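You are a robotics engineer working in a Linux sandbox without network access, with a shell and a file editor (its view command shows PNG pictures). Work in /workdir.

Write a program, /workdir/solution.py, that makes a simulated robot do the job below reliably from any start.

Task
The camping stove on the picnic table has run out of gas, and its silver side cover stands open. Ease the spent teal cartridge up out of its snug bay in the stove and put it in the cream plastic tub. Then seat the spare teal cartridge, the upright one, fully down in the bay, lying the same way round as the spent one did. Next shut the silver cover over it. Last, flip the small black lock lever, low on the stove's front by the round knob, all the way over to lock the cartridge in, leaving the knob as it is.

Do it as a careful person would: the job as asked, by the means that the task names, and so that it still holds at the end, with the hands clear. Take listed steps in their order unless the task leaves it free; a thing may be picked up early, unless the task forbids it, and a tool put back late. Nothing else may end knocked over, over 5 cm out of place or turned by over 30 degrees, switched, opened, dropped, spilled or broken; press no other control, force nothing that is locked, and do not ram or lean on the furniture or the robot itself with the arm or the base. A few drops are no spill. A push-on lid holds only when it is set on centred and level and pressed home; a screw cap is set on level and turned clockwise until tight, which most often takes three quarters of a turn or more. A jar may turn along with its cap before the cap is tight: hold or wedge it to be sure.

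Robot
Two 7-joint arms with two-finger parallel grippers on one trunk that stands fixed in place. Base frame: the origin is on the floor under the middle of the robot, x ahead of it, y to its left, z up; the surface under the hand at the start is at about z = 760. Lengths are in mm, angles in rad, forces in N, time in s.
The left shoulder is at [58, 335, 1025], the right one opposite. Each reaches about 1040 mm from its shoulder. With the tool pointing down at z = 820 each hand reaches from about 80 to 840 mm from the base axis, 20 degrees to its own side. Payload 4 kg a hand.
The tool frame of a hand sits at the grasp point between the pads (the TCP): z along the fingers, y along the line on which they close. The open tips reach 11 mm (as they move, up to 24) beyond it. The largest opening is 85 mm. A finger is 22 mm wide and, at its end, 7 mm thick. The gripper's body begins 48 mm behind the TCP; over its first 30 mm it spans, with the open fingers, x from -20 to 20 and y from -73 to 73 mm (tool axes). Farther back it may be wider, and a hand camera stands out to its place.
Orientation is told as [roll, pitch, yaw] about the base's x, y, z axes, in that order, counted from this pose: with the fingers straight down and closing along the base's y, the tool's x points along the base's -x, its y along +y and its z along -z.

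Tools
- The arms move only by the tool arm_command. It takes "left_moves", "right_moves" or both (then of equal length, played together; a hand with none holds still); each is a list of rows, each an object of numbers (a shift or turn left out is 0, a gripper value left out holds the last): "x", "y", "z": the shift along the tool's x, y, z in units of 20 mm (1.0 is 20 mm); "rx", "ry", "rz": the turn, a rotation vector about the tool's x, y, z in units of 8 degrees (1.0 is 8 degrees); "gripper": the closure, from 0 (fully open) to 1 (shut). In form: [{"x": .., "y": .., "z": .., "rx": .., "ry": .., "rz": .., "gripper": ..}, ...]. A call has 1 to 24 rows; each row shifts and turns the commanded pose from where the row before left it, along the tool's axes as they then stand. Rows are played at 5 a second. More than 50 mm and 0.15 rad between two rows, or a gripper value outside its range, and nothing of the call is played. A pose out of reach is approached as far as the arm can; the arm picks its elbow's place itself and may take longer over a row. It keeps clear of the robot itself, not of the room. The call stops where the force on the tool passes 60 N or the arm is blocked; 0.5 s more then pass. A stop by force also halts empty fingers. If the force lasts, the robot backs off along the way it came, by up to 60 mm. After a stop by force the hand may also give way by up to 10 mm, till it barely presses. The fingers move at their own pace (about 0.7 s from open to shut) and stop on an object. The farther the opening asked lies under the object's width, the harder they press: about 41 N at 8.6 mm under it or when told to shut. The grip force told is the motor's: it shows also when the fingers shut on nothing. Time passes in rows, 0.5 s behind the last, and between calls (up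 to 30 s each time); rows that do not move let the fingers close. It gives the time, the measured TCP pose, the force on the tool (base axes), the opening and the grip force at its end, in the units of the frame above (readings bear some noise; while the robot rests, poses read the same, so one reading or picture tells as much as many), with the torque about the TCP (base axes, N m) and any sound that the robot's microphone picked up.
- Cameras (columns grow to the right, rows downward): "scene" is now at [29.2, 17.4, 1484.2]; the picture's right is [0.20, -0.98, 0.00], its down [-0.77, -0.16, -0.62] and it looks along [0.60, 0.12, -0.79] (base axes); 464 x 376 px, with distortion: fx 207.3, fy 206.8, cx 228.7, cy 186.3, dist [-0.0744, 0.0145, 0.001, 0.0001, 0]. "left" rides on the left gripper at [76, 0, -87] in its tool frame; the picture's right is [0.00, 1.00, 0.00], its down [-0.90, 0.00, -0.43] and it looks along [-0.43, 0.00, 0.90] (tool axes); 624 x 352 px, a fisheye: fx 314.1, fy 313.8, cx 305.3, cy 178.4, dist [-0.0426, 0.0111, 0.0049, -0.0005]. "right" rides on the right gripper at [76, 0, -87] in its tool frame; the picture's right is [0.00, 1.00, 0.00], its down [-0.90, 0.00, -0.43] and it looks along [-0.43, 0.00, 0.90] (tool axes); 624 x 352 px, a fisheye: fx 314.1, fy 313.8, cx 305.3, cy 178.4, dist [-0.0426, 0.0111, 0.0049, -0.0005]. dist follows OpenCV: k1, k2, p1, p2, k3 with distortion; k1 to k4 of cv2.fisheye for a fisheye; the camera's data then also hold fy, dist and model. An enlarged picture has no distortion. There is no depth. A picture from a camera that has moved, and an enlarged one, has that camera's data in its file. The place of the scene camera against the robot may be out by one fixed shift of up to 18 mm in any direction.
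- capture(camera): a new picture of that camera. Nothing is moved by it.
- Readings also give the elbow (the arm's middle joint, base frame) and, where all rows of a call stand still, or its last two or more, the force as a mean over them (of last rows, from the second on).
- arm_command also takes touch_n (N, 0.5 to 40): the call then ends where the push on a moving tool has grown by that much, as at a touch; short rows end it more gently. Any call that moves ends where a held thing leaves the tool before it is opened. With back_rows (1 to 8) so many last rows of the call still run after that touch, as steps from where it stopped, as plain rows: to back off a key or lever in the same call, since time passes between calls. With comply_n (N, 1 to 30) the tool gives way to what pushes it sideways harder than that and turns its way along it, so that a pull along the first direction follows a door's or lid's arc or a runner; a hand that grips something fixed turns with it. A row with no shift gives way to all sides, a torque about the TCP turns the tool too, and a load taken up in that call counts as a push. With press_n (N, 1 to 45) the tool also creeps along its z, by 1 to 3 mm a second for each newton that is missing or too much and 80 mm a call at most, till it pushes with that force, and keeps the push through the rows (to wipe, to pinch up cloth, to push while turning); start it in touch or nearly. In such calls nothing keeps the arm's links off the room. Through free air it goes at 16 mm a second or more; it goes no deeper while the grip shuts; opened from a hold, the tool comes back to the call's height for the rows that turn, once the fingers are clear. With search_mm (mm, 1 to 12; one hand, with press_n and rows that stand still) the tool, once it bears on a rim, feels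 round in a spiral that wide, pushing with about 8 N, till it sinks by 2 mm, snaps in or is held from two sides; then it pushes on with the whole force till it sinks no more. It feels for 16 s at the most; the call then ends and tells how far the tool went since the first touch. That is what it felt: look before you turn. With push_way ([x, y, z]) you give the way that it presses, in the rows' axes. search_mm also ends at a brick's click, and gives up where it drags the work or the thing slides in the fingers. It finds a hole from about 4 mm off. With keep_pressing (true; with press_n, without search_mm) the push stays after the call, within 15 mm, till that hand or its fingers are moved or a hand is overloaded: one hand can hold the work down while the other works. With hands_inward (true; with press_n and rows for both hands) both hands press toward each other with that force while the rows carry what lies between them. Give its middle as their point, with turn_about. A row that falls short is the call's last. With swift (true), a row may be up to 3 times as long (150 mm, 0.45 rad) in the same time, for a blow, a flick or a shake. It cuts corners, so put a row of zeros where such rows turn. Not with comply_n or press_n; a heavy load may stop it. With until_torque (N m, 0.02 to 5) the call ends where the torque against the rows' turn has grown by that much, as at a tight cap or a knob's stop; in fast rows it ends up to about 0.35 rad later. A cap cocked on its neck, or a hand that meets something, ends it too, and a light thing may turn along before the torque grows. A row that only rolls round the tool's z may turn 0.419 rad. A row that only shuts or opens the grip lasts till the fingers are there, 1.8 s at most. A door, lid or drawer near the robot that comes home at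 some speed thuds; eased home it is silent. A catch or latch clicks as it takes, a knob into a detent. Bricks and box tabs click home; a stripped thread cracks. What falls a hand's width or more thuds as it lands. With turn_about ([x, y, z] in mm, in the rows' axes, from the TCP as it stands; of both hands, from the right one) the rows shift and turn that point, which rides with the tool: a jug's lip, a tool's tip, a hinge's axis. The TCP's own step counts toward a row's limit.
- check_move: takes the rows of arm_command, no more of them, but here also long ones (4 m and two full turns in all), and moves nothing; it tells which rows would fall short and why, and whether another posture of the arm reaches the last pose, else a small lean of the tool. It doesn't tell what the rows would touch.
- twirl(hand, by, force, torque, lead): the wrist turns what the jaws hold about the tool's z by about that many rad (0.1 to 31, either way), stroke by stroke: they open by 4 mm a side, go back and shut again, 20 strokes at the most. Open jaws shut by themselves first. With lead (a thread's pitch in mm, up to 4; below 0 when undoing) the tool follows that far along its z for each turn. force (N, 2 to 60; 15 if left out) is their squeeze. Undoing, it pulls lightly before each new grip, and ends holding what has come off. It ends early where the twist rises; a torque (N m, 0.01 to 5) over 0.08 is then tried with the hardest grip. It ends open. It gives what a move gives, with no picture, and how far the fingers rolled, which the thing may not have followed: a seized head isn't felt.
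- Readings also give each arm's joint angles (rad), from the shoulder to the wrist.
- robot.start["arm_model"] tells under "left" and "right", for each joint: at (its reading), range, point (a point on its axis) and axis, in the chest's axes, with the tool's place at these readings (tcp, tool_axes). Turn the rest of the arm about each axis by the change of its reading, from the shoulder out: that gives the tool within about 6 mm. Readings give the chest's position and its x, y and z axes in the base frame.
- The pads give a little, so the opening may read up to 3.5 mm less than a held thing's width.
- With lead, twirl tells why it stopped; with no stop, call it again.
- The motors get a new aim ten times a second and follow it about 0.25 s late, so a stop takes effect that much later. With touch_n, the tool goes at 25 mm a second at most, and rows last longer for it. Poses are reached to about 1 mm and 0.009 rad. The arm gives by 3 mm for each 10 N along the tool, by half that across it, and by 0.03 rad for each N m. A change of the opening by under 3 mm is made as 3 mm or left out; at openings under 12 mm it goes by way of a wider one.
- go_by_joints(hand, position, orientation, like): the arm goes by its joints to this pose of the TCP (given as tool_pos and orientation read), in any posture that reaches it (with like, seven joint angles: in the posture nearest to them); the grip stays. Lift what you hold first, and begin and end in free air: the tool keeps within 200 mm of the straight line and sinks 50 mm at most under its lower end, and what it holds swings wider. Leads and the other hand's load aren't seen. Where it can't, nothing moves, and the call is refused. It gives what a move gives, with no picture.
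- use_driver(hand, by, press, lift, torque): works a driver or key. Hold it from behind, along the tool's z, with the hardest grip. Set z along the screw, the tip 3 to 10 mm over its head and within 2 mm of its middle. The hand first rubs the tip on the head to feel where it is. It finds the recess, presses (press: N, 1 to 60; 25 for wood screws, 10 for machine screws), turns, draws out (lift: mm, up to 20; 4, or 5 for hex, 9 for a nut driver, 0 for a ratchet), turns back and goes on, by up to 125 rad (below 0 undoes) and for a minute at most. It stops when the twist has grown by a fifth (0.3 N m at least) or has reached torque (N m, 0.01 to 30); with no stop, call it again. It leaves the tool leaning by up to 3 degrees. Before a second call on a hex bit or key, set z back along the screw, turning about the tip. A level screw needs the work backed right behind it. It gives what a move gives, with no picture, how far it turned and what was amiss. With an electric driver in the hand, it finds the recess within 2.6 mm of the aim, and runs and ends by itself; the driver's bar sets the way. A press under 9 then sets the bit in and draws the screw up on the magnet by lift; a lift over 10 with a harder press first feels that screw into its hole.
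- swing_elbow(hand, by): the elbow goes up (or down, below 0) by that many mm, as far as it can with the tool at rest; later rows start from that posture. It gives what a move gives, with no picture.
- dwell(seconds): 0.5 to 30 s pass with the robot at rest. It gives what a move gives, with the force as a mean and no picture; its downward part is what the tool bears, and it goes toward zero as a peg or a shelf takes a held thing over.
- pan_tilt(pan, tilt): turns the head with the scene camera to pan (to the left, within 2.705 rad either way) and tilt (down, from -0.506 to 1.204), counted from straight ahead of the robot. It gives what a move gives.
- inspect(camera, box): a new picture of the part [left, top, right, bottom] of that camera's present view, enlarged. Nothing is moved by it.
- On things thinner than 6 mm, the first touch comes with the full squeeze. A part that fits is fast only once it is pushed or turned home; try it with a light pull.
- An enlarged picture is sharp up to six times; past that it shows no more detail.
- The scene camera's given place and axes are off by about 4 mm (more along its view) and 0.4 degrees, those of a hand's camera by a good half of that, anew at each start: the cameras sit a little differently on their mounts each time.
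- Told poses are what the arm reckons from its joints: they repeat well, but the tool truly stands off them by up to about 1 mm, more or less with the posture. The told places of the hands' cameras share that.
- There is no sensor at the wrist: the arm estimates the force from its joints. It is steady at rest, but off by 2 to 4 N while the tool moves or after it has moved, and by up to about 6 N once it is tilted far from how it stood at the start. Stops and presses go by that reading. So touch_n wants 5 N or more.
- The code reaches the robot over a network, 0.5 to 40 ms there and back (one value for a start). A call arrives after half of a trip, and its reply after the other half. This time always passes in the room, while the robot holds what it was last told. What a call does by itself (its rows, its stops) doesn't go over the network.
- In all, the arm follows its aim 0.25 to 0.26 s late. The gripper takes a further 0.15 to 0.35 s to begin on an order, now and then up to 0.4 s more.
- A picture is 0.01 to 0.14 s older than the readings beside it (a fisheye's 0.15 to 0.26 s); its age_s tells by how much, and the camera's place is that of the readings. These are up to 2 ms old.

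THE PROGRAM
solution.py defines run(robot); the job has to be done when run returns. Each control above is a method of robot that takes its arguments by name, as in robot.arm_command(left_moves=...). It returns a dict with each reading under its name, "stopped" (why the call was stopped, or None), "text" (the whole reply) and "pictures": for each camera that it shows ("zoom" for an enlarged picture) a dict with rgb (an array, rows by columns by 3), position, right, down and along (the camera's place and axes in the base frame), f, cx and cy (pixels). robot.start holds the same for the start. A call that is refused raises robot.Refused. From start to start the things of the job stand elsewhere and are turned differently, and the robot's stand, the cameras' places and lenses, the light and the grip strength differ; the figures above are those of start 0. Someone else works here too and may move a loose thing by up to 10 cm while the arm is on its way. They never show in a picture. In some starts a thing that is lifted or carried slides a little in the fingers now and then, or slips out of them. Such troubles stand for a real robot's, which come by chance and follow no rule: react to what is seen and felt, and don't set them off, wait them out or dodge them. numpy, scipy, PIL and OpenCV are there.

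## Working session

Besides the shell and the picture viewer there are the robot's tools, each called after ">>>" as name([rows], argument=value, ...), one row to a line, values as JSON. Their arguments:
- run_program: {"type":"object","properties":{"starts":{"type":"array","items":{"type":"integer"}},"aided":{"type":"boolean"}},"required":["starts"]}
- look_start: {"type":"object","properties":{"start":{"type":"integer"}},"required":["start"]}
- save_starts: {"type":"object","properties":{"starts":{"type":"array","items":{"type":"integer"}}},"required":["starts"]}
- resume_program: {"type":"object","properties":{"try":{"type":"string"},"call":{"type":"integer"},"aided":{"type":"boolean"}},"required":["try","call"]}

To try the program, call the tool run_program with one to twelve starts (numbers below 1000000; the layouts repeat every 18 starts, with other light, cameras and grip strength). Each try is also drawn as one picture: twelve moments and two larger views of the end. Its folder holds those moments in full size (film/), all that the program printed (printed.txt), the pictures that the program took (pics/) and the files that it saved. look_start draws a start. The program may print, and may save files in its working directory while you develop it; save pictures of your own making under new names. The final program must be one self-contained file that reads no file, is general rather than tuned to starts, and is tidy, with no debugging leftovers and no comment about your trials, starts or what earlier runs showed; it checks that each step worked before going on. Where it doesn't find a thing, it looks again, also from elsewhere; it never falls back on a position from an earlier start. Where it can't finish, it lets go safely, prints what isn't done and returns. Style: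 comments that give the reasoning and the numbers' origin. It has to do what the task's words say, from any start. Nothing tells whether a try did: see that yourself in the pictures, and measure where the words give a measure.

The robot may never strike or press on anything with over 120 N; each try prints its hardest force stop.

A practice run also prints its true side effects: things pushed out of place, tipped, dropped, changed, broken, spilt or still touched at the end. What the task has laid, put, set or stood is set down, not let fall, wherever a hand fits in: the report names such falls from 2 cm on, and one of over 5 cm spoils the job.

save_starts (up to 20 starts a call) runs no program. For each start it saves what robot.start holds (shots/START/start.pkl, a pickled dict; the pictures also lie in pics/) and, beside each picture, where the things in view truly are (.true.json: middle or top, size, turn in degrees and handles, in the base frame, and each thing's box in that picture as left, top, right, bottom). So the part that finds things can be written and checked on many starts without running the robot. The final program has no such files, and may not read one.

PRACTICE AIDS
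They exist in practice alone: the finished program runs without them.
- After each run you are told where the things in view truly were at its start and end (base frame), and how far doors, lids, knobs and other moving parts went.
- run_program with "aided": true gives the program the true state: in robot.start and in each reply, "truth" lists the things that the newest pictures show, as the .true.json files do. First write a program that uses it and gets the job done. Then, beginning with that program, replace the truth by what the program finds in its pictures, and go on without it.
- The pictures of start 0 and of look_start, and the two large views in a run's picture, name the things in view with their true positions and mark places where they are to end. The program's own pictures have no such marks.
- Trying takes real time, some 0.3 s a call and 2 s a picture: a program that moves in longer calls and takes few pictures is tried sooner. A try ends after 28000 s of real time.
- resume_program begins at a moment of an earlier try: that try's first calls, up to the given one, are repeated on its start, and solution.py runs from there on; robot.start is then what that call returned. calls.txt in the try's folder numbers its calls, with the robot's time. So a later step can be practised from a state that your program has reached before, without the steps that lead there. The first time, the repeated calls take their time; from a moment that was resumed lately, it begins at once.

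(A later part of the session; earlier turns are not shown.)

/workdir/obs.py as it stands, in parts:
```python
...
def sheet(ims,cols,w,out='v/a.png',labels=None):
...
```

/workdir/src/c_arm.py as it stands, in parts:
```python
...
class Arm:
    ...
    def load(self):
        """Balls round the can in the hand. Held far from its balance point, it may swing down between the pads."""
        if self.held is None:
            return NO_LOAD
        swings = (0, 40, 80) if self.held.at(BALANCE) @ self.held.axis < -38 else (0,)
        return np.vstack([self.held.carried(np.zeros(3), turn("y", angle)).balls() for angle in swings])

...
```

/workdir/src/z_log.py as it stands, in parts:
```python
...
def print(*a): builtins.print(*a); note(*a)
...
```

```bash
cd /workdir && sed -n 330,650p src/f_job.py; cat src/z_log.py
```

```text
        self.left.move(*pose, touch=10)
        if np.linalg.norm(self.left.position - pose[0]) > 6:
            raise Setback("the left hand met something before it was round the cartridge")
        self.left.set_gap(0)
        if not 60 < self.left.gap < 70:
            self.left.set_gap(85)
            raise Setback("the left hand missed the cartridge")
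        self.left.held = grip

    def pick_up(self, name, grips):
        """Take a can that stands or lies in the open. Its place is checked twice on the way in."""
        left, can = self.left, self.cans[name]
        obstacles = self.obstacles(left, name)
        for grip in grips:
            # 170 mm back, the hand is outside a can that is 10 cm nearer than thought.
            options = self.grasp_options(can, grip, 170, ALL_ROUND)
            if left.choices(options, obstacles):
                break
        angle = left.travel(options, obstacles, [can.obstacle()])
        for back, allowed in ((70, 35), (45, 20)):
            view = self.eyes.look("left")
            seen, support = fit_can(view, can, np.eye(3)[:2], spread=15) if can.upright else fit_free_can(view, can)
            note('pick', seen.middle, seen.axis, round(support, 2))
            seen = nozzle_first(view, seen) if support > 0.6 and not can.upright else seen
            seen = seen if support > 0.6 else self.can_near(view, can.middle, 150)
            if seen is None:
                raise Setback(f"the {name} cartridge is not where it was")
            moved = np.linalg.norm(seen.balls() - can.balls(), axis=1).max()
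            can = self.cans[name] = seen
            if moved > allowed:
                raise Setback(f"the {name} cartridge has been moved")
            pose = grasp_pose(grip, can, angle)
            left.move(*backed(pose, back), speed=120)
        self.close_on(pose, grip)

    def pinch(self, can):
        """Pinch a can in the bay with the right fingertips. Gives the can as they then have it."""
        right, stove = self.right, self.stove
        axes = stove.axes @ turn("x", -PINCH_ROLL) @ FACING
        along = stove.local(can.at(BALANCE))[0]
        # The slot beside the can is 3 mm wider than the finger, so nearby places are tried too.
        for aside in (0, -1.5, 1.5, -3):
            balance = stove.at(along, SLOT_SIDE + aside, SEATED_Z)
            goal = balance - (tip_reach(PINCH_GAP) + 4) * axes[:, 2]  # the walls stop the tips 4 mm short
            if right.gap > PINCH_GAP + 5:
                right.move(goal + 45 * UP, axes)
            right.move(goal + 10 * UP, touch=10)
            if right.stopped:
                raise Setback("the right hand met something over the bay")
            right.set_gap(PINCH_GAP)  # rolls the can to the right wall
            right.move(goal - 5 * UP, speed=12, touch=10)
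            note('pinch', aside, right.position - goal)
            # A tip that has landed on the left wall stops 6 mm early.
            if right.position[2] < goal[2] + 4:
                break
        else:
            raise Setback("the fingers do not get down beside the cartridge")
        right.set_gap(0)
        if not 60 < right.gap < 68:
            raise Setback("the right hand missed the cartridge")
        return Can(balance - BALANCE * can.axis, can.axis)

    def lift_out(self, name):
        """Ease a can out of the bay with the right hand and pass it to the left one."""
        left, right = self.left, self.right
        can = self.pinch(self.cans[name])
        down, axes = right.aim
        # It goes up midway between the lips, so that neither end catches.
        slide = (MIDDLE_X - self.stove.local(can.middle)[0]) * self.stove.back
        tilt = turn_about(np.cross(can.axis, UP), PINCH_TILT)
        lifted = can.moved(slide + PINCH_LIFT * UP, tilt)
        try:
            # The left hand waits close by, so that the pinch has to hold only briefly. It
            # leans a little to one side, where the arms have more room for each other.
            options = self.grasp_options(lifted, HIGH_GRIP, 120, (-30, -20, -15, 15, 20, 30))
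            angle = left.travel(options, self.obstacles(left, name, "arm") + [right.body(slide + PINCH_LIFT * UP)],
                                [right.body(), can.obstacle()])
            left.move(*backed(options[angle][1], 50), speed=80)
            right.held = can.relative(down, axes)
            right.follow([(down + slide + 2 * UP, axes), (down + slide + 20 * UP, axes),
                          (lifted.middle + tilt @ (down - can.middle), tilt @ axes)], speed=25)
            self.close_on(options[angle][1], HIGH_GRIP)
        except Setback:
            self.withdraw(left)
            if right.held:
                right.follow([(down + slide + rise * UP, axes) for rise in (20, 0)], touch=10)
            raise
        finally:
            right.held = None
            right.set_gap(85)
        right.shift(-100 * right.axes[:, 2], speed=120)
        right.travel({0: [self.on_stove(*SIDE_VIEW)]}, self.obstacles(right) + [lifted.obstacle()])

    # ---- Putting a can down ----
    def release(self, gap):
        """Let go of the can, which now stands or lies, and draw the left hand back."""
        left = self.left
        self.cans[self.in_hand], left.held = left.carried(), None
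        left.set_gap(gap)
        left.shift(-90 * left.axes[:, 2], speed=80)
        self.withdraw(left)

    def upright_pose(self, foot, z, angle):
        """The left hand's pose that has its can upright over a place, with the base at height z."""
        return hand_pose(self.left.held, Can([foot[0], foot[1], z], UP), heading(angle))

    def bring_over(self, feet, angles):
        """Carry the can upright over one of these places, with the fingers heading one of these ways. Gives both."""
        options = {(tuple(foot), angle): [self.upright_pose(foot, z, angle) for z in (HOVER_Z, TABLE_Z)]
                   for foot in feet for angle in angles}
        return self.left.travel(options, self.obstacles(self.left, "tub"), self.obstacles(self.left))

    def stand(self, foot, floor, angle):
        """Lower the can till its base touches, and let go if that was on the floor."""
        left = self.left
        left.move(*self.upright_pose(foot, HOVER_Z - 30, angle), speed=80)
        left.move(*self.upright_pose(foot, floor - 20, angle), touch=8)
        note('floor', left.carried().base, left.force)
        if left.carried().base[2] > floor + 25:
            left.move(*self.upright_pose(foot, HOVER_Z, angle), speed=80)
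            raise Setback("the cartridge met something on its way down")
        self.release(85)

    def stand_in_tub(self):
        angles = ALL_ROUND
        for _ in range(5):
            aimed_at, angle = self.bring_over([self.tub], angles)
            # From here the left camera sees only the can; the scene camera sees it and the tub.
            whole = self.eyes.look("scene")
            if not (self.see_tub(whole) and self.see_grip(self.eyes.zoom(whole, self.left.carried().middle, 150))):
                # The arm may be in the way, so it comes from another side.
                angles = [other for other in angles if heading(other) @ heading(angle) < 0.8]
            elif np.linalg.norm(self.tub - aimed_at) < 20:
                return self.stand(self.tub, TUB_FLOOR, angle)
        raise Setback("the cartridge is not seen over the tub")

    def let_go(self):
        """Stand a can that is still in the hand on a free spot between the things, which is on the table."""
        if self.left.held:
            corners = np.array([self.stove.at(BURNER), self.tub, self.spare_place])
            spots = np.random.default_rng(0).dirichlet([1, 1, 1], 300) @ corners * [1, 1, 0] + SEATED_Z * UP
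            room = np.min([thing.distance(spots) for thing in self.obstacles(self.left, "arm", "room")], 0)
            spot, angle = self.bring_over(spots[room > min(80, 0.7 * room.max())][:12], ALL_ROUND[::2])
            self.stand(spot, TABLE_Z, angle)

    def laying_pose(self, grip, steeper=0):
        """The left hand's pose that has the can's base on the bay's floor.

        The fingers do not fit into the bay, so the nozzle is raised just so far that they
        stay over its walls, or by so many degrees more. The base passes the clamp's lip at 6 mm.
        """
        def pose_at(degrees):
            sin, cos = math.sin(math.radians(degrees)), math.cos(math.radians(degrees))
            base = self.stove.at(BACK_LIP - 6 - CAN_RADIUS * sin, 0, BAY_FLOOR + CAN_RADIUS * cos)
            return hand_pose(grip, Can(base, sin * UP - cos * self.stove.back), -UP)

        for slope in np.arange(5, 30, 0.5):
            position, axes = pose_at(slope)
            # The lower corner of a tip, which is 22 mm wide.
            if position[2] + tip_reach(2 * CAN_RADIUS) * axes[2, 2] - 11 * abs(axes[2, 0]) > WALL_TOP:
                break
        return pose_at(slope + steeper)

    def laying_poses(self, *rises):
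        """The way down into the bay: with the base that high over its floor, then on it, then with the can laid.

        A can that has swung down is landed steeper by half its swing, and the floor swivels it back.
        """
        swing = self.swing()
        position, axes = self.laying_pose(self.left.held, steeper=swing / 2)
        return [(position + rise * UP, axes) for rise in (*rises, 0)] + [self.laying_pose(swivelled(self.left.held, -swing))]

    def swing(self):
        """How far the can has swung past a lean of 38 degrees, with which the camera just clears the valve housing."""
        return max(0, lean_of(self.left.held) - 38)

    def lay_in_bay(self):
        """Lower the can into the bay base first, watched from the side by the right hand."""
        left = self.left
        self.see_stove(self.view_from(SIDE_VIEW))
        # 120 mm up, a can that has swung down unseen still clears the clamp.
        left.travel({0: self.laying_poses(120)}, self.obstacles(left, "stove"), self.stove.obstacles())
        for rise in (80, 75):
            view = self.eyes.look("right")
            self.see_stove(view)
            if not self.see_grip(view):
                raise Setback("the cartridge in the hand is not in view")
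            left.move(*self.laying_poses(rise)[0], speed=80)
        landing, (goal, axes) = self.laying_poses()
        left.follow([landing, (goal - 6 * UP, axes)], speed=25, touch=10)
        left.held = swivelled(left.held, -self.swing())
        self.see_grip(self.eyes.look("right"), least=0.3)  # the walls hide half of it now
        # Let go, the can sinks level with its middle straight down.
        x, _, z = self.stove.local(left.carried().middle)
        note('laid', left.position - goal, x, z, left.carried().axis)
        if z > SEATED_Z + 24 or abs(x - MIDDLE_X) > 9:
            left.shift(100 * UP, speed=60)
            raise Setback("the cartridge did not go into the bay")
        self.release(78)

    # ---- Pressing with the shut right fingertips ----
    def tip_pose(self, tip, axes):
        """The pose that puts the shut fingertips at a point of the stove's frame."""
        return backed(self.on_stove(tip, axes), tip_reach(0))

    def tip_height(self):
        return self.right.position[2] + tip_reach(0) * self.right.axes[2, 2]

    def press(self, tip, axes, stroke):
        """Press down a part that may stand as far off as stroke (stove's frame). True if it stopped the tips at tip."""
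        right = self.right
        right.move(*self.tip_pose(tip + stroke, axes), speed=80)
        # A light press is tried first; a stiff part takes up to 40 N. Arm and fingers give by
        # up to 0.6 mm for each N, so the aim lies that far beyond the stop. At 5 mm/s nothing thuds.
        for force in (15, 40):
            right.follow([self.tip_pose(tip - depth * UP, axes) for depth in (0, 0.6 * force + 5)], speed=5, touch=force)
            short = self.tip_height() - tip[2]
            note('press', force, round(short, 1), bool(right.stopped), right.force)
            if not 2.5 < short < stroke[2] - 5:
                break
        right.move(*self.tip_pose(tip + (stroke[2] + 35) * UP, axes), speed=80)
        return abs(short) < 3.5

    # ---- The steps. Each starts from what it sees, so that it can be tried again. ----
    def bin_spent(self):
        if self.left.held is None:
            if self.in_tub(self.locate("spent")):
                return
            self.take("spent", [HIGH_GRIP, LOW_GRIP, *MAKESHIFT_GRIPS])
        if lean_of(self.left.held) < 27:
            # Leaning so little, the hand would meet the tub's rim. The bay lets it grip anew.
            self.lay_in_bay()
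            raise Setback("the spent cartridge needs a better grip")
        self.stand_in_tub()
        if not self.in_tub(self.locate("spent")):
            raise Setback("the spent cartridge is not in the tub")

    def seat_spare(self):
        def seated():
            can = self.locate("spare")
            return self.in_bay(can) and can.axis @ self.stove.back < 0

        if self.left.held is not None or not seated():
            if self.left.held is None:
                self.take("spare", [LOW_GRIP, *MAKESHIFT_GRIPS])
            for _ in range(2):
                if self.left.held:
                    self.attempt(self.lay_in_bay, tries=1)
            self.let_go()  # a can that has twice not gone in is stood on the table, to be gripped anew
            if not seated():
                raise Setback("the spare cartridge does not lie in the bay")
        self.right.set_gap(0)
        if not self.press(self.stove.local(self.cans["spare"].middle) * [1, 1, 0] + (SEATED_Z + CAN_RADIUS) * UP, FACING, 18 * UP):
            raise Setback("the spare cartridge is not fully down")

    def shut_cover(self):
        """Push the cover over from outside, on an arc round its hinge, and press it down."""
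        right = self.right
        self.see_stove(self.view_from(BACK_VIEW), BURNER_EDGES)
        right.set_gap(0)
        # The cover stands at 115 degrees; its outer face is met at about 150, 80 mm from the hinge.
        outside = HINGE + [0, -100, 45]
        arc = [HINGE + turn("x", angle) @ [0, 80, 0] for angle in range(145, 30, -10)]
        right.move(*self.tip_pose(outside + 100 * UP, FACING))
        right.move(*self.tip_pose(outside + 45 * UP, FACING), speed=80)
        right.move(*self.tip_pose(outside, FACING), touch=10)
        if right.stopped:
            raise Setback("the right hand met something beside the cover")
        right.follow([self.tip_pose(tip, FACING) for tip in arc], speed=50)
        # The last degrees are pressed on the handle, along its arc; on the round crown a rubber tip would jam.
        right.shift(30 * UP, speed=50)
        self.press(HANDLE, FACING, [0, -14, 30])
        view = self.view_from(FRONT_VIEW)
        self.see_stove(view, SHUT_EDGES)
        if not cover_is_shut(view, self.stove):
            raise Setback("the cover is not shut")

    def lock(self):
        """Press the lever's end down to its stop."""
        right = self.right
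        self.see_stove(self.view_from(FRONT_VIEW), SHUT_EDGES)
        right.set_gap(0)
        # The hand leans away from the housing over the lever, and a little to the
        # left: the right elbow cannot fold enough to bring it nearer to its shoulder.
        axes = turn("yx", [-10, -7]) @ DOWNWARD
        right.travel({0: [self.tip_pose(LEVER_END + rise * UP, axes) for rise in (110, 0)]},
                     self.obstacles(right, "stove"), self.stove.obstacles())
        if not self.press(LEVER_END, axes, 28 * UP):
            raise Setback("the lever has not gone over")

    def attempt(self, step, tries=7):
        """Try a step, and again after a setback. True if it has worked."""
        for _ in range(tries):
            try:
                self.withdraw(self.left)
                self.withdraw(self.right)
                step()
                return True
            except (Setback, self.refused) as setback:
                print(f"Setback: {setback}.")
        return False


def run(robot):
    job = Job(robot)
    steps = [("find the things", job.survey), ("put the spent cartridge in the tub", job.bin_spent),
             ("seat the spare cartridge", job.seat_spare), ("shut the cover", job.shut_cover),
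             ("flip the lock lever", job.lock)]
    while steps and job.attempt(steps[0][1]):
        del steps[0]
    job.attempt(job.let_go)
    job.attempt(lambda: job.park(job.left, job.right))
    print("Not done: " + "; ".join(name for name, _ in steps) + "." if steps else "Done.")


# ---- development only ----
import builtins, warnings
warnings.simplefilter('ignore')
_f = open('log.txt', 'w')
def note(*a): builtins.print(*a, file=_f, flush=True)
def print(*a): builtins.print(*a); note(*a)
class _Log:
    def __init__(s, r): s._r = r; s.start = r.start; s.Refused = r.Refused; s.last = r.start; s.rd = r.start; s._seen = set(); s.n = 0
    def __getattr__(s, n):
        f = getattr(s._r, n)
        def g(**k):
            try: L = f(**k)
            except s._r.Refused as e:
                note('  #', n, 'REFUSED', e); raise
            s.last = L; s.n += 1
            if 'left_tool_pos' in L:
                s.rd = L
                known = ('time', 'left_', 'right_', 'left j', 'right j', 'chest', 'head')
                extra = [l.split('hand):')[-1][:70] for l in L['text'].split('\n') if not l.startswith(known)]
                for h in ('left', 'right'):
                    if k.get('hand') == h or h + '_moves' in k:
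                        note(f'  #{s.n}', L['time'], n[:3], h[0], *L[h + '_tool_pos'], 'o', *np.round(np.degrees(L[h + '_orientation'])).astype(int), 'F', *L[h + '_wrist_force'], 'gap', L[h + '_finger_gap'], int(L[h + '_finger_force']), *extra)
            else: note(f'  #{s.n}', n, k.get('camera'))
            if n in ('capture', 'inspect'):
                import pickle
                pickle.dump(dict(pic=list(L['pictures'].values())[0], camera=k['camera'], kind=n, truth=L.get('truth'), rd={a: b for a, b in s.rd.items() if a.startswith(('left_', 'right_'))}), open(f'obs_{s.n:03d}.pkl', 'wb'))
            if 'truth' in L:
                now = {}
                for t in L['truth']:
                    if t['name'] in ('butane cartridge', 'mixing tub', 'butane stove'):
                        d = t['name'][7:10] + str([int(v) for v in t['centre']]) + f" y{t['yaw']:.0f} t{t['tilt']}"
                        e = ''
                        for h in ('left', 'right'):
                            A = Rotation.from_euler('xyz', s.rd[h + '_orientation']).as_matrix() @ DOWNWARD
                            v = (np.array(t['centre']) - s.rd[h + '_tool_pos']) @ A
                            if np.linalg.norm(v) < 80 and 50 < s.rd[h + '_finger_gap'] < 70: e += f' in {h[0]}{np.round(v).astype(int).tolist()}'
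                        now[d] = e
                new = [a + now[a] for a in now if a not in s._seen]
                if new: note('  #     TRUE', *new)
                s._seen |= set(now)
            return L
        return g
_run = run
def run(robot):
    np.set_printoptions(precision=2, suppress=True, linewidth=170)
    _run(_Log(robot))
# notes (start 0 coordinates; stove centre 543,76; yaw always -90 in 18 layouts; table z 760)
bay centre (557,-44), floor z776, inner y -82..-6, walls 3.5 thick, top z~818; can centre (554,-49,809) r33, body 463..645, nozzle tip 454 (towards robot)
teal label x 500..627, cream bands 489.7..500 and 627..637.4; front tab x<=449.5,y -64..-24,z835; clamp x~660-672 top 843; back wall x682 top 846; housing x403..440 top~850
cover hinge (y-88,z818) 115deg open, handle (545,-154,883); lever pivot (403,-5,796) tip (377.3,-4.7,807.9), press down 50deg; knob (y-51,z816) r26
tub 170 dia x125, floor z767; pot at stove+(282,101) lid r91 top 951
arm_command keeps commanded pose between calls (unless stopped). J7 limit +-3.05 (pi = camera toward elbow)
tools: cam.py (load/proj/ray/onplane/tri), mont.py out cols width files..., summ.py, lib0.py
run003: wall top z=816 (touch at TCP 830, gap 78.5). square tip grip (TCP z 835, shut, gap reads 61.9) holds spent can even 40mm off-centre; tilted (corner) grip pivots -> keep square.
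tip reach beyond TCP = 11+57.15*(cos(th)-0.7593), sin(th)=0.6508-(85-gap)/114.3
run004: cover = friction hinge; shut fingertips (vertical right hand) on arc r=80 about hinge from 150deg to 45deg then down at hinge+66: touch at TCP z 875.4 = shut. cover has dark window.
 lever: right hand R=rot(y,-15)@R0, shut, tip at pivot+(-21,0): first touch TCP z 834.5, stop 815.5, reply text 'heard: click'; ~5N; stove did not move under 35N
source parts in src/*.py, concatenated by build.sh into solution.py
run006 (start1): grip only 28N; tip grip 45mm off-centre pivoted and was lost -> tip grip only at COM. can weighs ~2.5N. stove is loose. go_by_joints(like) lands exactly in my posture.
 stop text on loss: 'the held thing left the tool'. DESIGN: right hand = tip grip at COM at bay; hand over to left (deep grip near nozzle) for tub / from spare.
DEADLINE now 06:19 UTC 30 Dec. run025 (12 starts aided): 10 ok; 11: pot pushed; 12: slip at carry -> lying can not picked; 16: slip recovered
ctx4: ed.py edit(path,(old,new)|((from,to),new)); start11 pot missed (handle merged with mug); start12 can swivelled (20N) & hung low, lost over burner; start16 forced slip at lift, recovered.
PLAN: load() with swings; per-obstacle margins; fallen can: look down w/ left cam, makeshift grips, regrip via bay; test by dev-only forced drops
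./build.sh drop = dev + deliberate drop during a carry (src/z_drop.py)
run026 (deliberate drops): 5/6 recovered; 11: can ended on floor
press 5mm/s = no thud. next: aided dev batches on 104+ for rare events, then final unaided on fresh numbers
ctx5: 106: spare slid 18mm, swivelled to 65deg, camera hit housing -> lay with swivel-back + regrip fallback. 109: cover ajar already before lock (t_cov.py)
cover: tip hooked beside handle on retreat (resume shows) -> press on crown x=50; cover_angle by window (+-0.5deg)
./build.sh slid = dev + spare gripped high / forced regrip; t_reach2.py
run032 (slid): swivel-back laying OK, regrip OK; crown press jams -> press on HANDLE. run033 116-123 aided 8/8 (116 lever retry). next fresh >=124
run034 124-135 unaided dev build 12/12. next fresh >=136
```

```bash
cd /workdir && cat sm.sh lg.sh && ./sm.sh 034 2>&1 | head -80; ls runs | tail -30
```

```text
#!/bin/bash
for r in runs/$1_start*; do echo ${r#*start} $(grep "^press\|^cover" $r/log.txt | cut -d' ' -f2-3 | cut -c1-8| tr '\n' ';') thuds $(grep -c "thud" $r/log.txt) clicks $(grep -c "click" $r/log.txt) laid $(grep "^laid" $r/log.txt | sed 's/.*\] \(-\?[0-9]*\.[0-9]\)[0-9]* \([0-9]*\).*/\1,\2/') lean $(grep "^grip" $r/log.txt | sed 's/.*\] \([-0-9]*\)\.[0-9] \([-0-9.]*\) was.*/\1\/\2/'); done
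#!/bin/bash
# lg.sh run from to
sed -n "${2:-1},${3:-9999}p" runs/$1/log.txt | grep -v "capture\|inspect" | sed 's/stops so far[^N]*N//; s/the force on the tool changed.*/TOUCH/; s/^ *#//; s/\.[0-9] \(arm\|go_\)/ \1/' | cut -c1-${W:-140}
124 15 -0.8;15 -0.8;[0.05] 1;15 -0.8; thuds 0 clicks 1 laid -1.7,822 lean 46/0.81 35/0.86 34/0.76 34/0.5
125 15 -1.5;15 -1.0;[-0.34] ;15 0.0; thuds 1 clicks 1 laid -2.6,822 lean 57/0.83 34/0.79 34/0.7 35/0.37
126 15 -1.5;15 -1.3;[-0.14] ;15 -0.4; thuds 0 clicks 1 laid -2.2,822 lean 74/0.76 37/0.9 37/0.88 35/0.51
127 15 -1.5;15 -1.3;[-0.21] ;15 -0.7; thuds 0 clicks 1 laid -2.4,825 lean 56/0.83 34/0.86 34/0.78 34/0.43
128 15 -1.3;15 -0.7;[-0.02] ;15 0.1; thuds 0 clicks 1 laid -1.0,822 lean 57/0.83 34/0.78 34/0.69 34/0.36
129 15 -1.5;15 -1.0;[-0.02] ;15 -0.5; thuds 0 clicks 1 laid -2.0,825 lean 45/0.81 35/0.73 35/0.71 35/0.46
130 15 -1.0;15 -0.5;[-0.33] ;15 0.2; thuds 0 clicks 1 laid -1.9,820 lean 47/0.83 40/0.88 40/0.82 38/0.5
131 15 -1.8;15 -1.3;[-0.15] ;15 -0.9; thuds 0 clicks 1 laid -1.6,820 lean 56/0.82 40/0.81 40/0.76 37/0.44
132 15 -1.6;15 -1.3;[-0.48] ;15 -0.2; thuds 0 clicks 1 laid -2.0,825 lean 70/0.84 34/0.81 34/0.7 33/0.38
133 15 -1.2;15 -1.4;[-0.44] ;15 -0.5; thuds 1 clicks 1 laid -1.7,823 lean 77/0.85 38/0.89 38/0.84 37/0.51
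134 15 -1.3;15 -1.2;[0.21] 1;15 -0.1; thuds 0 clicks 1 laid -1.9,820 lean 88/0.83 39/0.88 38/0.83 38/0.55
135 15 -1.5;15 -1.3;[-0.13] ;15 -0.1; thuds 0 clicks 1 laid -1.6,822 lean 66/0.86 35/0.74 35/0.74 34/0.48
028_start115
029_start109
030_start109
031_start109
032_start106
032_start109
032_start2
032_start4
032_start5
032_start8
033_start116
033_start117
033_start118
033_start119
033_start120
033_start121
033_start122
033_start123
034_start124
034_start125
034_start126
034_start127
034_start128
034_start129
034_start130
034_start131
034_start132
034_start133
034_start134
034_start135
```

```bash
cd /workdir && grep -n -i -B3 -A3 "thud" runs/034_*/log.txt | cut -c1-220 | head -80; cat obs.py
```

```text
runs/034_start125/log.txt-116-  #100 171.3 arm r 492.1 -47.6 917.8 o 0 0 180 F 1.0 0.9 -0.3 gap 0.0 19
runs/034_start125/log.txt-117-  #101 172.0 arm r 493.9 -45.5 905.7 o 0 0 180 F -0.1 1.7 -0.1 gap 0.0 18
runs/034_start125/log.txt-118-  #102 177.4 arm r 494.0 -36.1 884.7 o 0 0 180 F -0.3 1.1 0.7 gap 0.0 19
runs/034_start125/log.txt:119:  #103 181.9 arm r 494.3 -31.3 876.0 o 0 0 180 F 0.0 -0.3 0.3 gap 0.0 16 heard: thud  the force on the tool changed by as much as was asked; the commanded 
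runs/034_start125/log.txt-120-press 15 -1.0 True [ 0.  -0.3  0.3]
runs/034_start125/log.txt-121-  #104 183.5 arm r 494.9 -31.9 941.9 o 0 0 179 F -0.5 0.5 0.4 gap 0.0 19
runs/034_start125/log.txt-122-  #105 192.2 go_ r 454.7 -68.5 1009.8 o 0 0 -1 F 0.1 -0.4 -0.4 gap 0.0 19
--
runs/034_start133/log.txt-115-  #99 172.1 arm r 493.7 -26.6 919.7 o 0 0 179 F 2.2 -0.2 -1.5 gap 0.0 25
runs/034_start133/log.txt-116-  #100 172.8 arm r 495.9 -23.1 907.7 o 0 0 179 F 1.4 -1.7 0.1 gap 0.0 25
runs/034_start133/log.txt-117-  #101 178.1 arm r 496.1 -13.5 886.2 o 0 0 179 F 0.2 -0.7 0.6 gap 0.0 25
runs/034_start133/log.txt:118:  #102 183.0 arm r 495.3 -10.2 875.6 o 0 0 179 F 1.2 -3.1 1.6 gap 0.0 22 heard: thud  the force on the tool changed by as much as was asked; the commanded 
runs/034_start133/log.txt-119-press 15 -1.4 True [ 1.2 -3.1  1.6]
runs/034_start133/log.txt-120-  #103 184.5 arm r 495.8 -9.7 942.1 o 0 0 179 F 1.4 -1.0 -0.6 gap 0.0 26
runs/034_start133/log.txt-121-  #104 193.4 go_ r 455.0 -47.4 1009.9 o 0 0 -1 F 0.1 -2.2 -0.1 gap 0.0 25
import pickle,glob,re,numpy as np
from PIL import Image, ImageDraw
def load(run):
    return [dict(pickle.load(open(f,'rb')),file=f) for f in sorted(glob.glob(run+'/obs_*.pkl'))]
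def start_of(run): return int(re.search(r'start(\d+)',run).group(1))
RUNS=['runs/013_start9']+[f'runs/014_start{s}' for s in (8,13,20,21,22,23)]
def sheet(ims,cols,w,out='v/a.png',labels=None):
    ims=[Image.fromarray(np.ascontiguousarray(i)) for i in ims]
    ims=[i.resize((w,int(i.height*w/i.width)),Image.LANCZOS) for i in ims]
    h=max(i.height for i in ims); W=Image.new('RGB',(w*cols,h*((len(ims)+cols-1)//cols)))
    for k,i in enumerate(ims):
        if labels: ImageDraw.Draw(i).text((3,3),str(labels[k]),fill=(255,255,0))
        W.paste(i,(w*(k%cols),h*(k//cols)))
    W.save(out)
```

```bash
cd /workdir && cat > t_bright.py <<'P'
import glob,pickle,numpy as np,re
rows=[]
for f in glob.glob('shots/*/start.pkl'):
    s=pickle.load(open(f,'rb')); n=int(f.split('/')[1])
    rows.append([n]+[np.asarray(s['pictures'][c]['rgb']).mean() for c in ('scene','left','right')])
rows=np.array(sorted(rows))
print(len(rows))
for i,c in enumerate(('scene','left','right')):
    o=np.argsort(rows[:,i+1]); print(c,'low',[(int(rows[k,0]),int(rows[k,i+1])) for k in o[:5]],'high',[(int(rows[k,0]),int(rows[k,i+1])) for k in o[-6:]],'median',int(np.median(rows[:,i+1])))
P
python3 t_bright.py; ls -d runs/*start24; ls runs/023_start24 | head -50
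```

```text
98
scene low [(42, 74), (94, 76), (91, 77), (0, 78), (57, 78)] high [(61, 112), (73, 113), (50, 116), (48, 116), (17, 126), (75, 127)] median 95
left low [(70, 75), (27, 85), (76, 85), (90, 88), (37, 88)] high [(84, 126), (50, 127), (48, 128), (79, 129), (45, 129), (34, 132)] median 108
right low [(15, 69), (32, 77), (80, 79), (37, 81), (63, 81)] high [(73, 128), (3, 129), (97, 131), (75, 135), (99, 135), (24, 221)] median 105
runs/015_start24
runs/023_start24
calls.txt
film.png
log.txt
obs_004.pkl
obs_005.pkl
obs_008.pkl
obs_012.pkl
obs_014.pkl
obs_016.pkl
obs_038.pkl
obs_041.pkl
obs_044.pkl
obs_046.pkl
obs_068.pkl
obs_090.pkl
obs_110.pkl
obs_111.pkl
obs_119.pkl
obs_121.pkl
obs_124.pkl
obs_127.pkl
obs_135.pkl
obs_137.pkl
obs_141.pkl
obs_143.pkl
obs_146.pkl
obs_148.pkl
obs_151.pkl
obs_153.pkl
obs_156.pkl
obs_158.pkl
obs_161.pkl
obs_163.pkl
obs_166.pkl
printed.txt
solution.py
```

```bash
cd /workdir && python3 - <<'P'
import obs,pickle,numpy as np
O=obs.load('runs/023_start24')
s=pickle.load(open('shots/24/start.pkl','rb'))
ims=[s['pictures']['right']['rgb'],s['pictures']['left']['rgb']]+[o['pic']['rgb'] for o in O[:16]]
obs.sheet(ims,3,520,'v/a.png',['start r','start l']+[o['file'][-7:-4]+o['camera'] for o in O[:16]])
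P
cat runs/023_start24/printed.txt | head -30
```

```text
Setback: the left hand missed the cartridge.
Setback: the left arm finds no free way.
Setback: the cartridge slipped out of the right hand.
Setback: the cartridge slipped out of the right hand.
Setback: the stove is not in view.
Setback: the cartridge in the hand is not in view.
Setback: the cartridge in the hand is not in view.
Setback: the cartridge in the hand is not in view.
Setback: the cartridge in the hand is not in view.
Setback: the cartridge in the hand is not in view.
Setback: the cartridge in the hand is not in view.
Not done: seat the spare cartridge; shut the cover; flip the lock lever.
```

View /workdir/v/a.png

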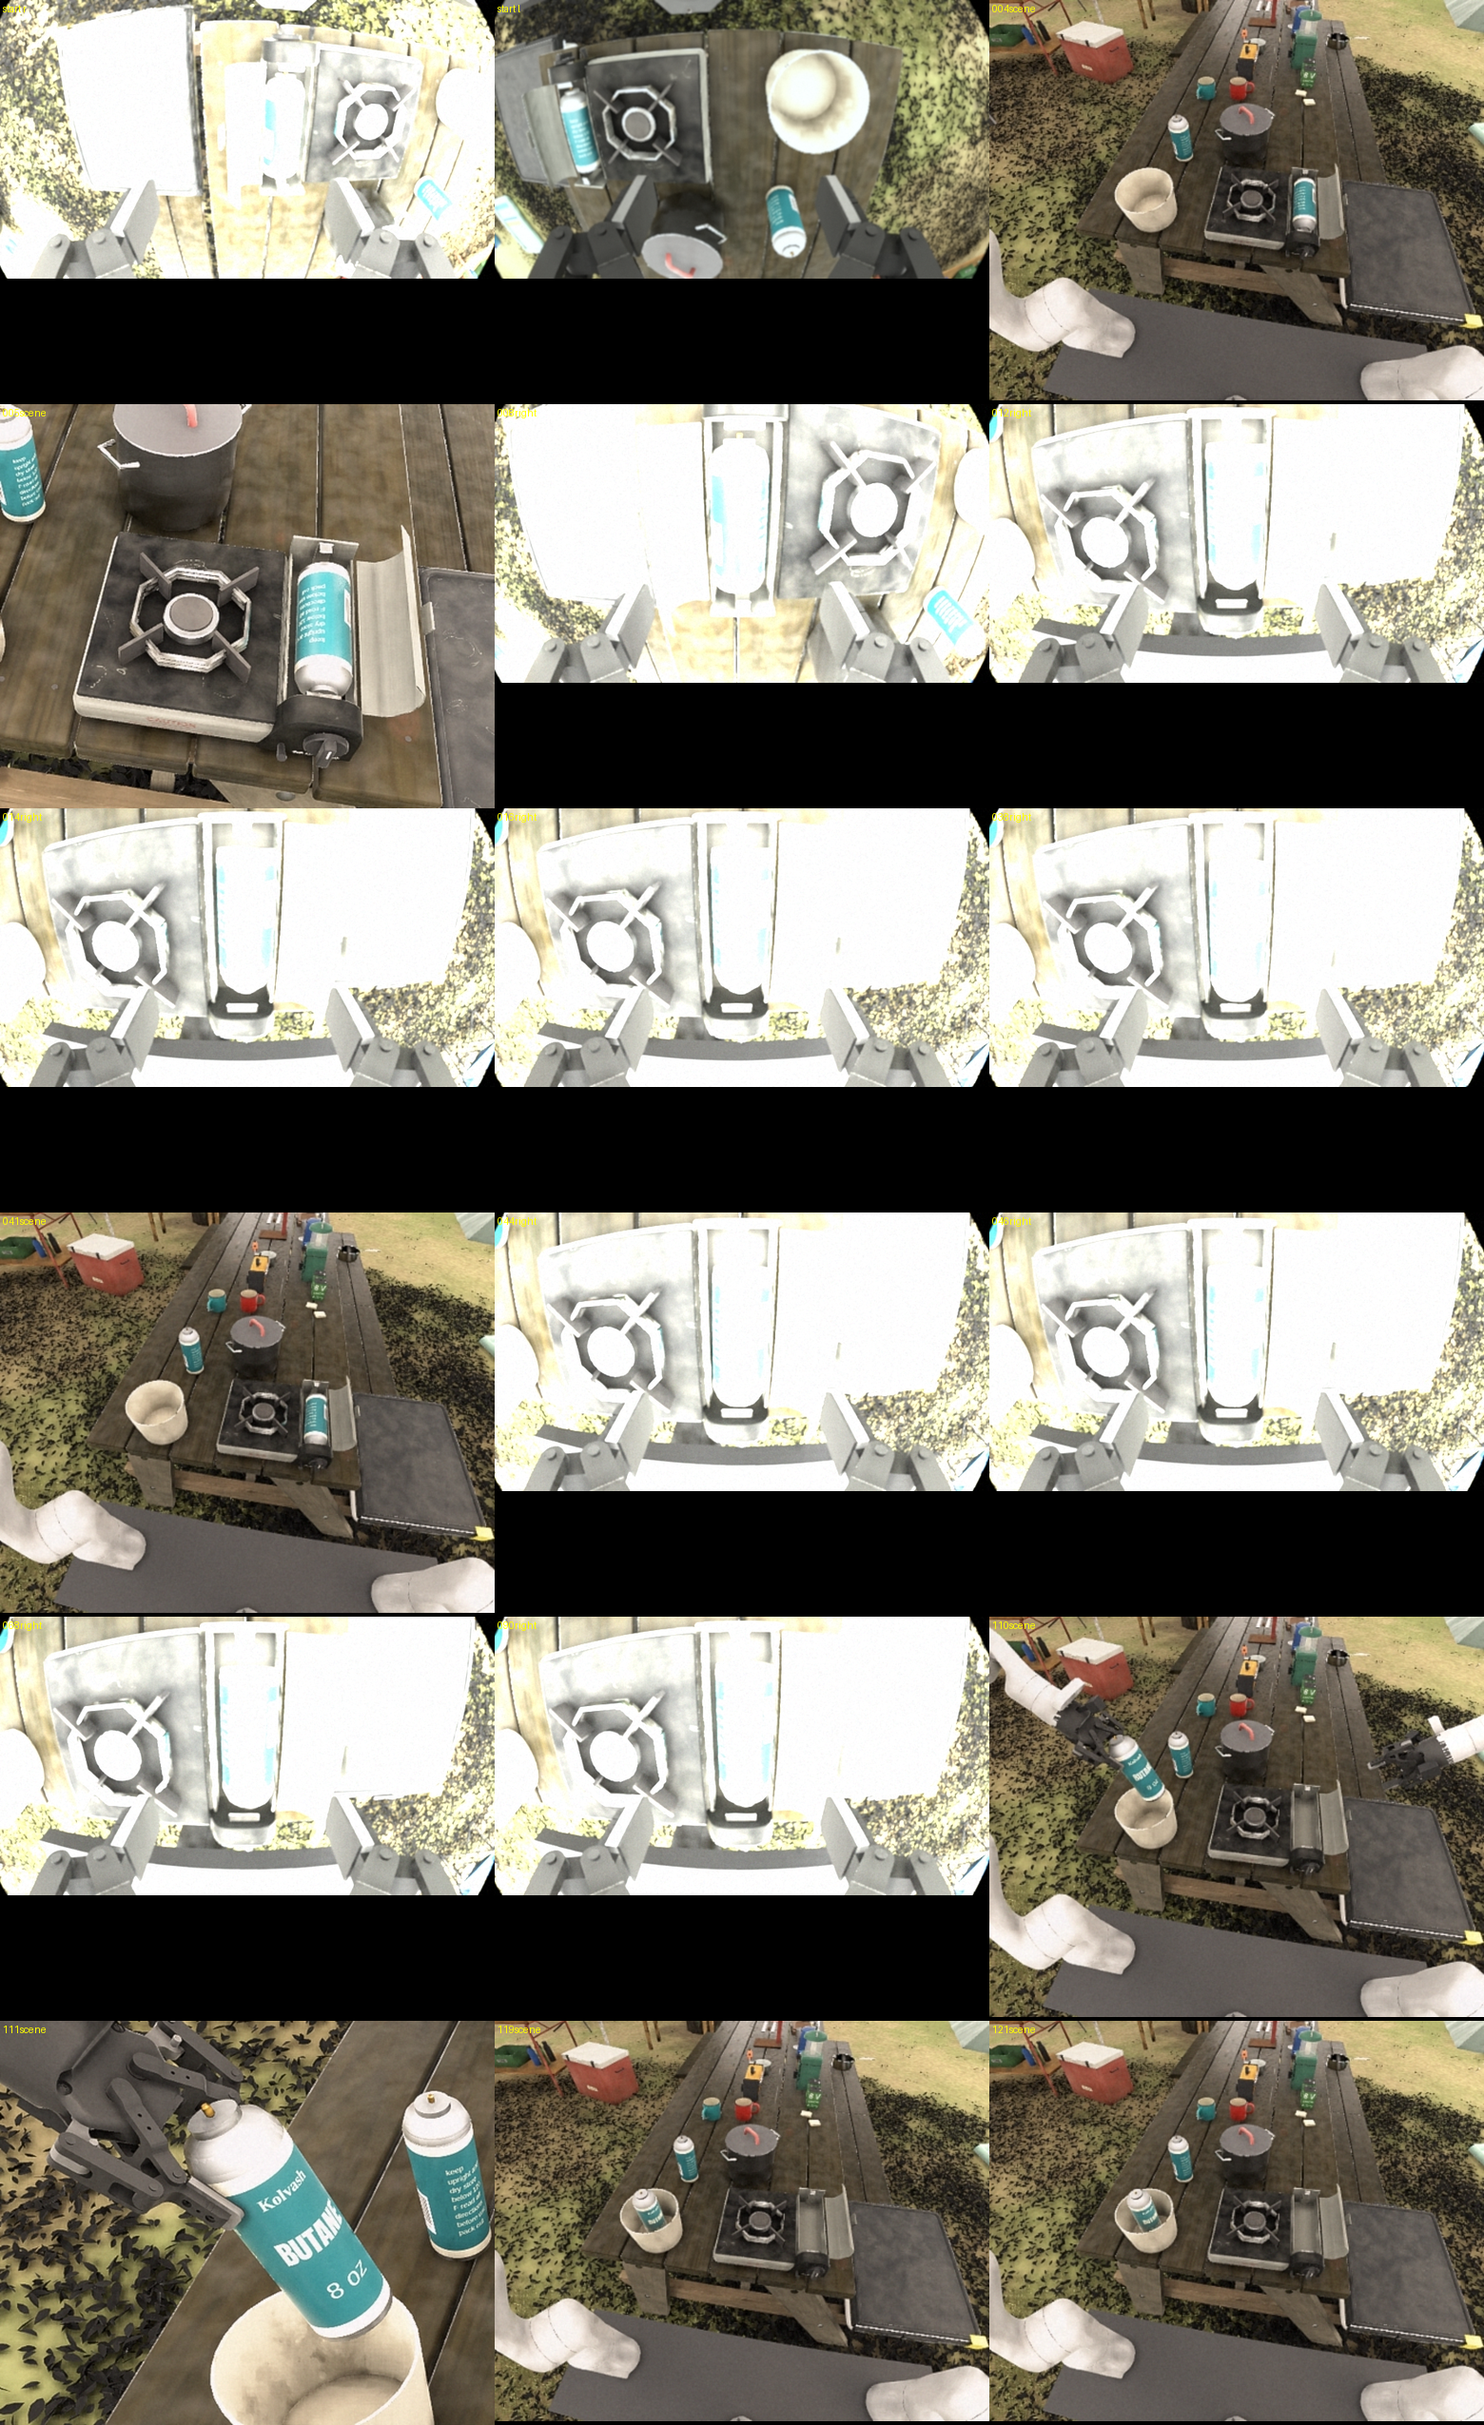

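```bash
cd /workdir && ls runs/034_start124/film runs/034_start124/pics | head -60; python3 - <<'P'
import obs,pickle,numpy as np,glob
from PIL import Image
O=obs.load('runs/023_start24')
for o in O: print(o['file'][-7:-4],o['camera'],end='; ')
ims=[o['pic']['rgb'] for o in O if o['file'][-7:-4] in ('124','127','135','137','141','143')]
obs.sheet(ims,3,600,'v/a.png')
P
W=150 ./lg.sh 023_start24 1 40
```

```text
runs/034_start124/film:
00_0s.png
01_12s.png
02_35s.png
03_56s.png
04_72s.png
05_85s.png
06_91s.png
07_110s.png
08_131s.png
09_158s.png
10_194s.png
11_222s.png

runs/034_start124/pics:
000_left.json
000_left.png
000_right.json
000_right.png
000_scene.json
000_scene.png
006_scene.json
006_scene.png
007_zoom.json
007_zoom.png
012_right.json
012_right.png
016_right.json
016_right.png
018_right.json
018_right.png
020_right.json
020_right.png
048_scene.json
048_scene.png
049_zoom.json
049_zoom.png
059_scene.json
059_scene.png
061_scene.json
061_scene.png
064_left.json
064_left.png
068_left.json
068_left.png
078_right.json
078_right.png
083_right.json
083_right.png
086_right.json
086_right.png
091_right.json
091_right.png
102_right.json
102_right.png
114_right.json
114_right.png
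131_right.json
131_right.png
134_right.json
004 scene; 005 scene; 008 right; 012 right; 014 right; 016 right; 038 right; 041 scene; 044 right; 046 right; 068 right; 090 right; 110 scene; 111 scene; 119 scene; 121 scene; 124 left; 127 left; 135 right; 137 right; 141 right; 143 right; 146 right; 148 right; 151 right; 153 right; 156 right; 158 right; 161 right; 163 right; 166 right; 1 3 go_ l 330.1 620.0 1150.0 o 0 0 90 F 0.6 -0.4 0.5 gap 85.3 0
     TRUE car[504, -127, 809] y-90 t90 tub[433, 353, 823] y52 t0 car[702, 325, 851] y94 t0 sto[493, -2, 807] y-90 t0
2 6 go_ r 329.2 -620.3 1149.9 o 0 0 -90 F 0.0 -1.2 1.3 gap 85.3 0
6 11 go_ r 482.5 -130.1 1010.2 o 0 0 0 F -0.5 0.6 1.0 gap 85.3 0
stove [-26.97   8.71  -0.39] 0.44 151
9 18 go_ r 579.3 -203.2 1070.4 o 17 2 -118 F -0.1 -1.1 0.1 gap 85.3 0
10 22 go_ r 531.2 -122.0 1009.7 o 0 0 180 F 0.9 1.0 2.0 gap 85.3 0
stove [1.85 0.29 0.38] 0.54 151
stove [-0.14 -0.04 -0.06] 0.54 151
bay [106.41  -4.02 809.  ] 0.57
near [(array([655.06, 233.69, 824.5 ]), array([-0.42,  0.37, -0.83]), np.float64(0.26))]
tub [443.47 352.86   0.  ] 1.0
stove [-0.38 -0.04 -0.09] 0.53 151
bay [106.83  -3.91 809.  ] 0.53
near [(array([651.74, 215.9 , 838.74]), array([-0.41,  0.39, -0.82]), np.float64(0.29))]
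located spent [ 523.29 -125.54  809.  ] [-1.  0.  0.]
17 28 arm r 525.8 -124.4 874.8 o 5 0 180 F 0.2 0.5 0.6 gap 85.3 0
18 30 arm r 525.7 -124.3 839.9 o 5 0 180 F 0.5 -0.8 0.7 gap 85.3 0
19 31 arm r 525.8 -124.3 840.1 o 5 0 180 F 0.0 -1.1 -0.1 gap 69.1 0
20 33 arm r 526.6 -123.3 829.5 o 4 0 180 F -1.9 -1.6 7.9 gap 69.9 1
pinch 0 [ 0.31  1.52 -0.16]
21 35 arm r 526.8 -123.2 831.4 o 5 0 -180 F -1.2 -3.8 12.0 gap 64.0 42
     TRUE car[504, -125, 809] y-90 t90 in r[-23, 0, 22]
22 38 go_ l 516.3 418.1 1034.8 o 3 -21 56 F -0.3 1.8 -0.1 gap 85.3 0
     TRUE car[505, -125, 809] y-89 t90 in r[-22, 0, 22]
23 40 go_ l 439.1 11.3 938.1 o -9 -28 7 F 0.5 0.0 1.3 gap 85.3 0
     TRUE car[505, -124, 809] y-89 t90 in r[-22, -1, 23]
24 43 go_ l 432.0 -116.6 908.3 o -17 -32 12 F -0.4 -0.1 0.5 gap 85.3 0
25 46 arm r 510.3 -123.2 869.7 o 5 -12 180 F 1.7 2.1 -2.2 gap 63.7 39
     TRUE car[488, -126, 836] y-85 t106 in r[-15, 0, 38]
26 48 arm l 460.7 -125.1 867.5 o -17 -32 12 F -1.1 -0.5 0.3 gap 85.3 0
     TRUE car[487, -126, 835] y-85 t106 in r[-15, 0, 39]
27 50 arm l 460.1 -119.1 877.7 o -16 -32 12 F -2.1 1.5 3.1 gap 0.0 33  the held thing left the tool; the commanded pose is now the measured 
     TRUE car[494, -132, 830] y-85 t110 in r[-13, 0, 42] sto[493, -6, 807] y-89 t0
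```

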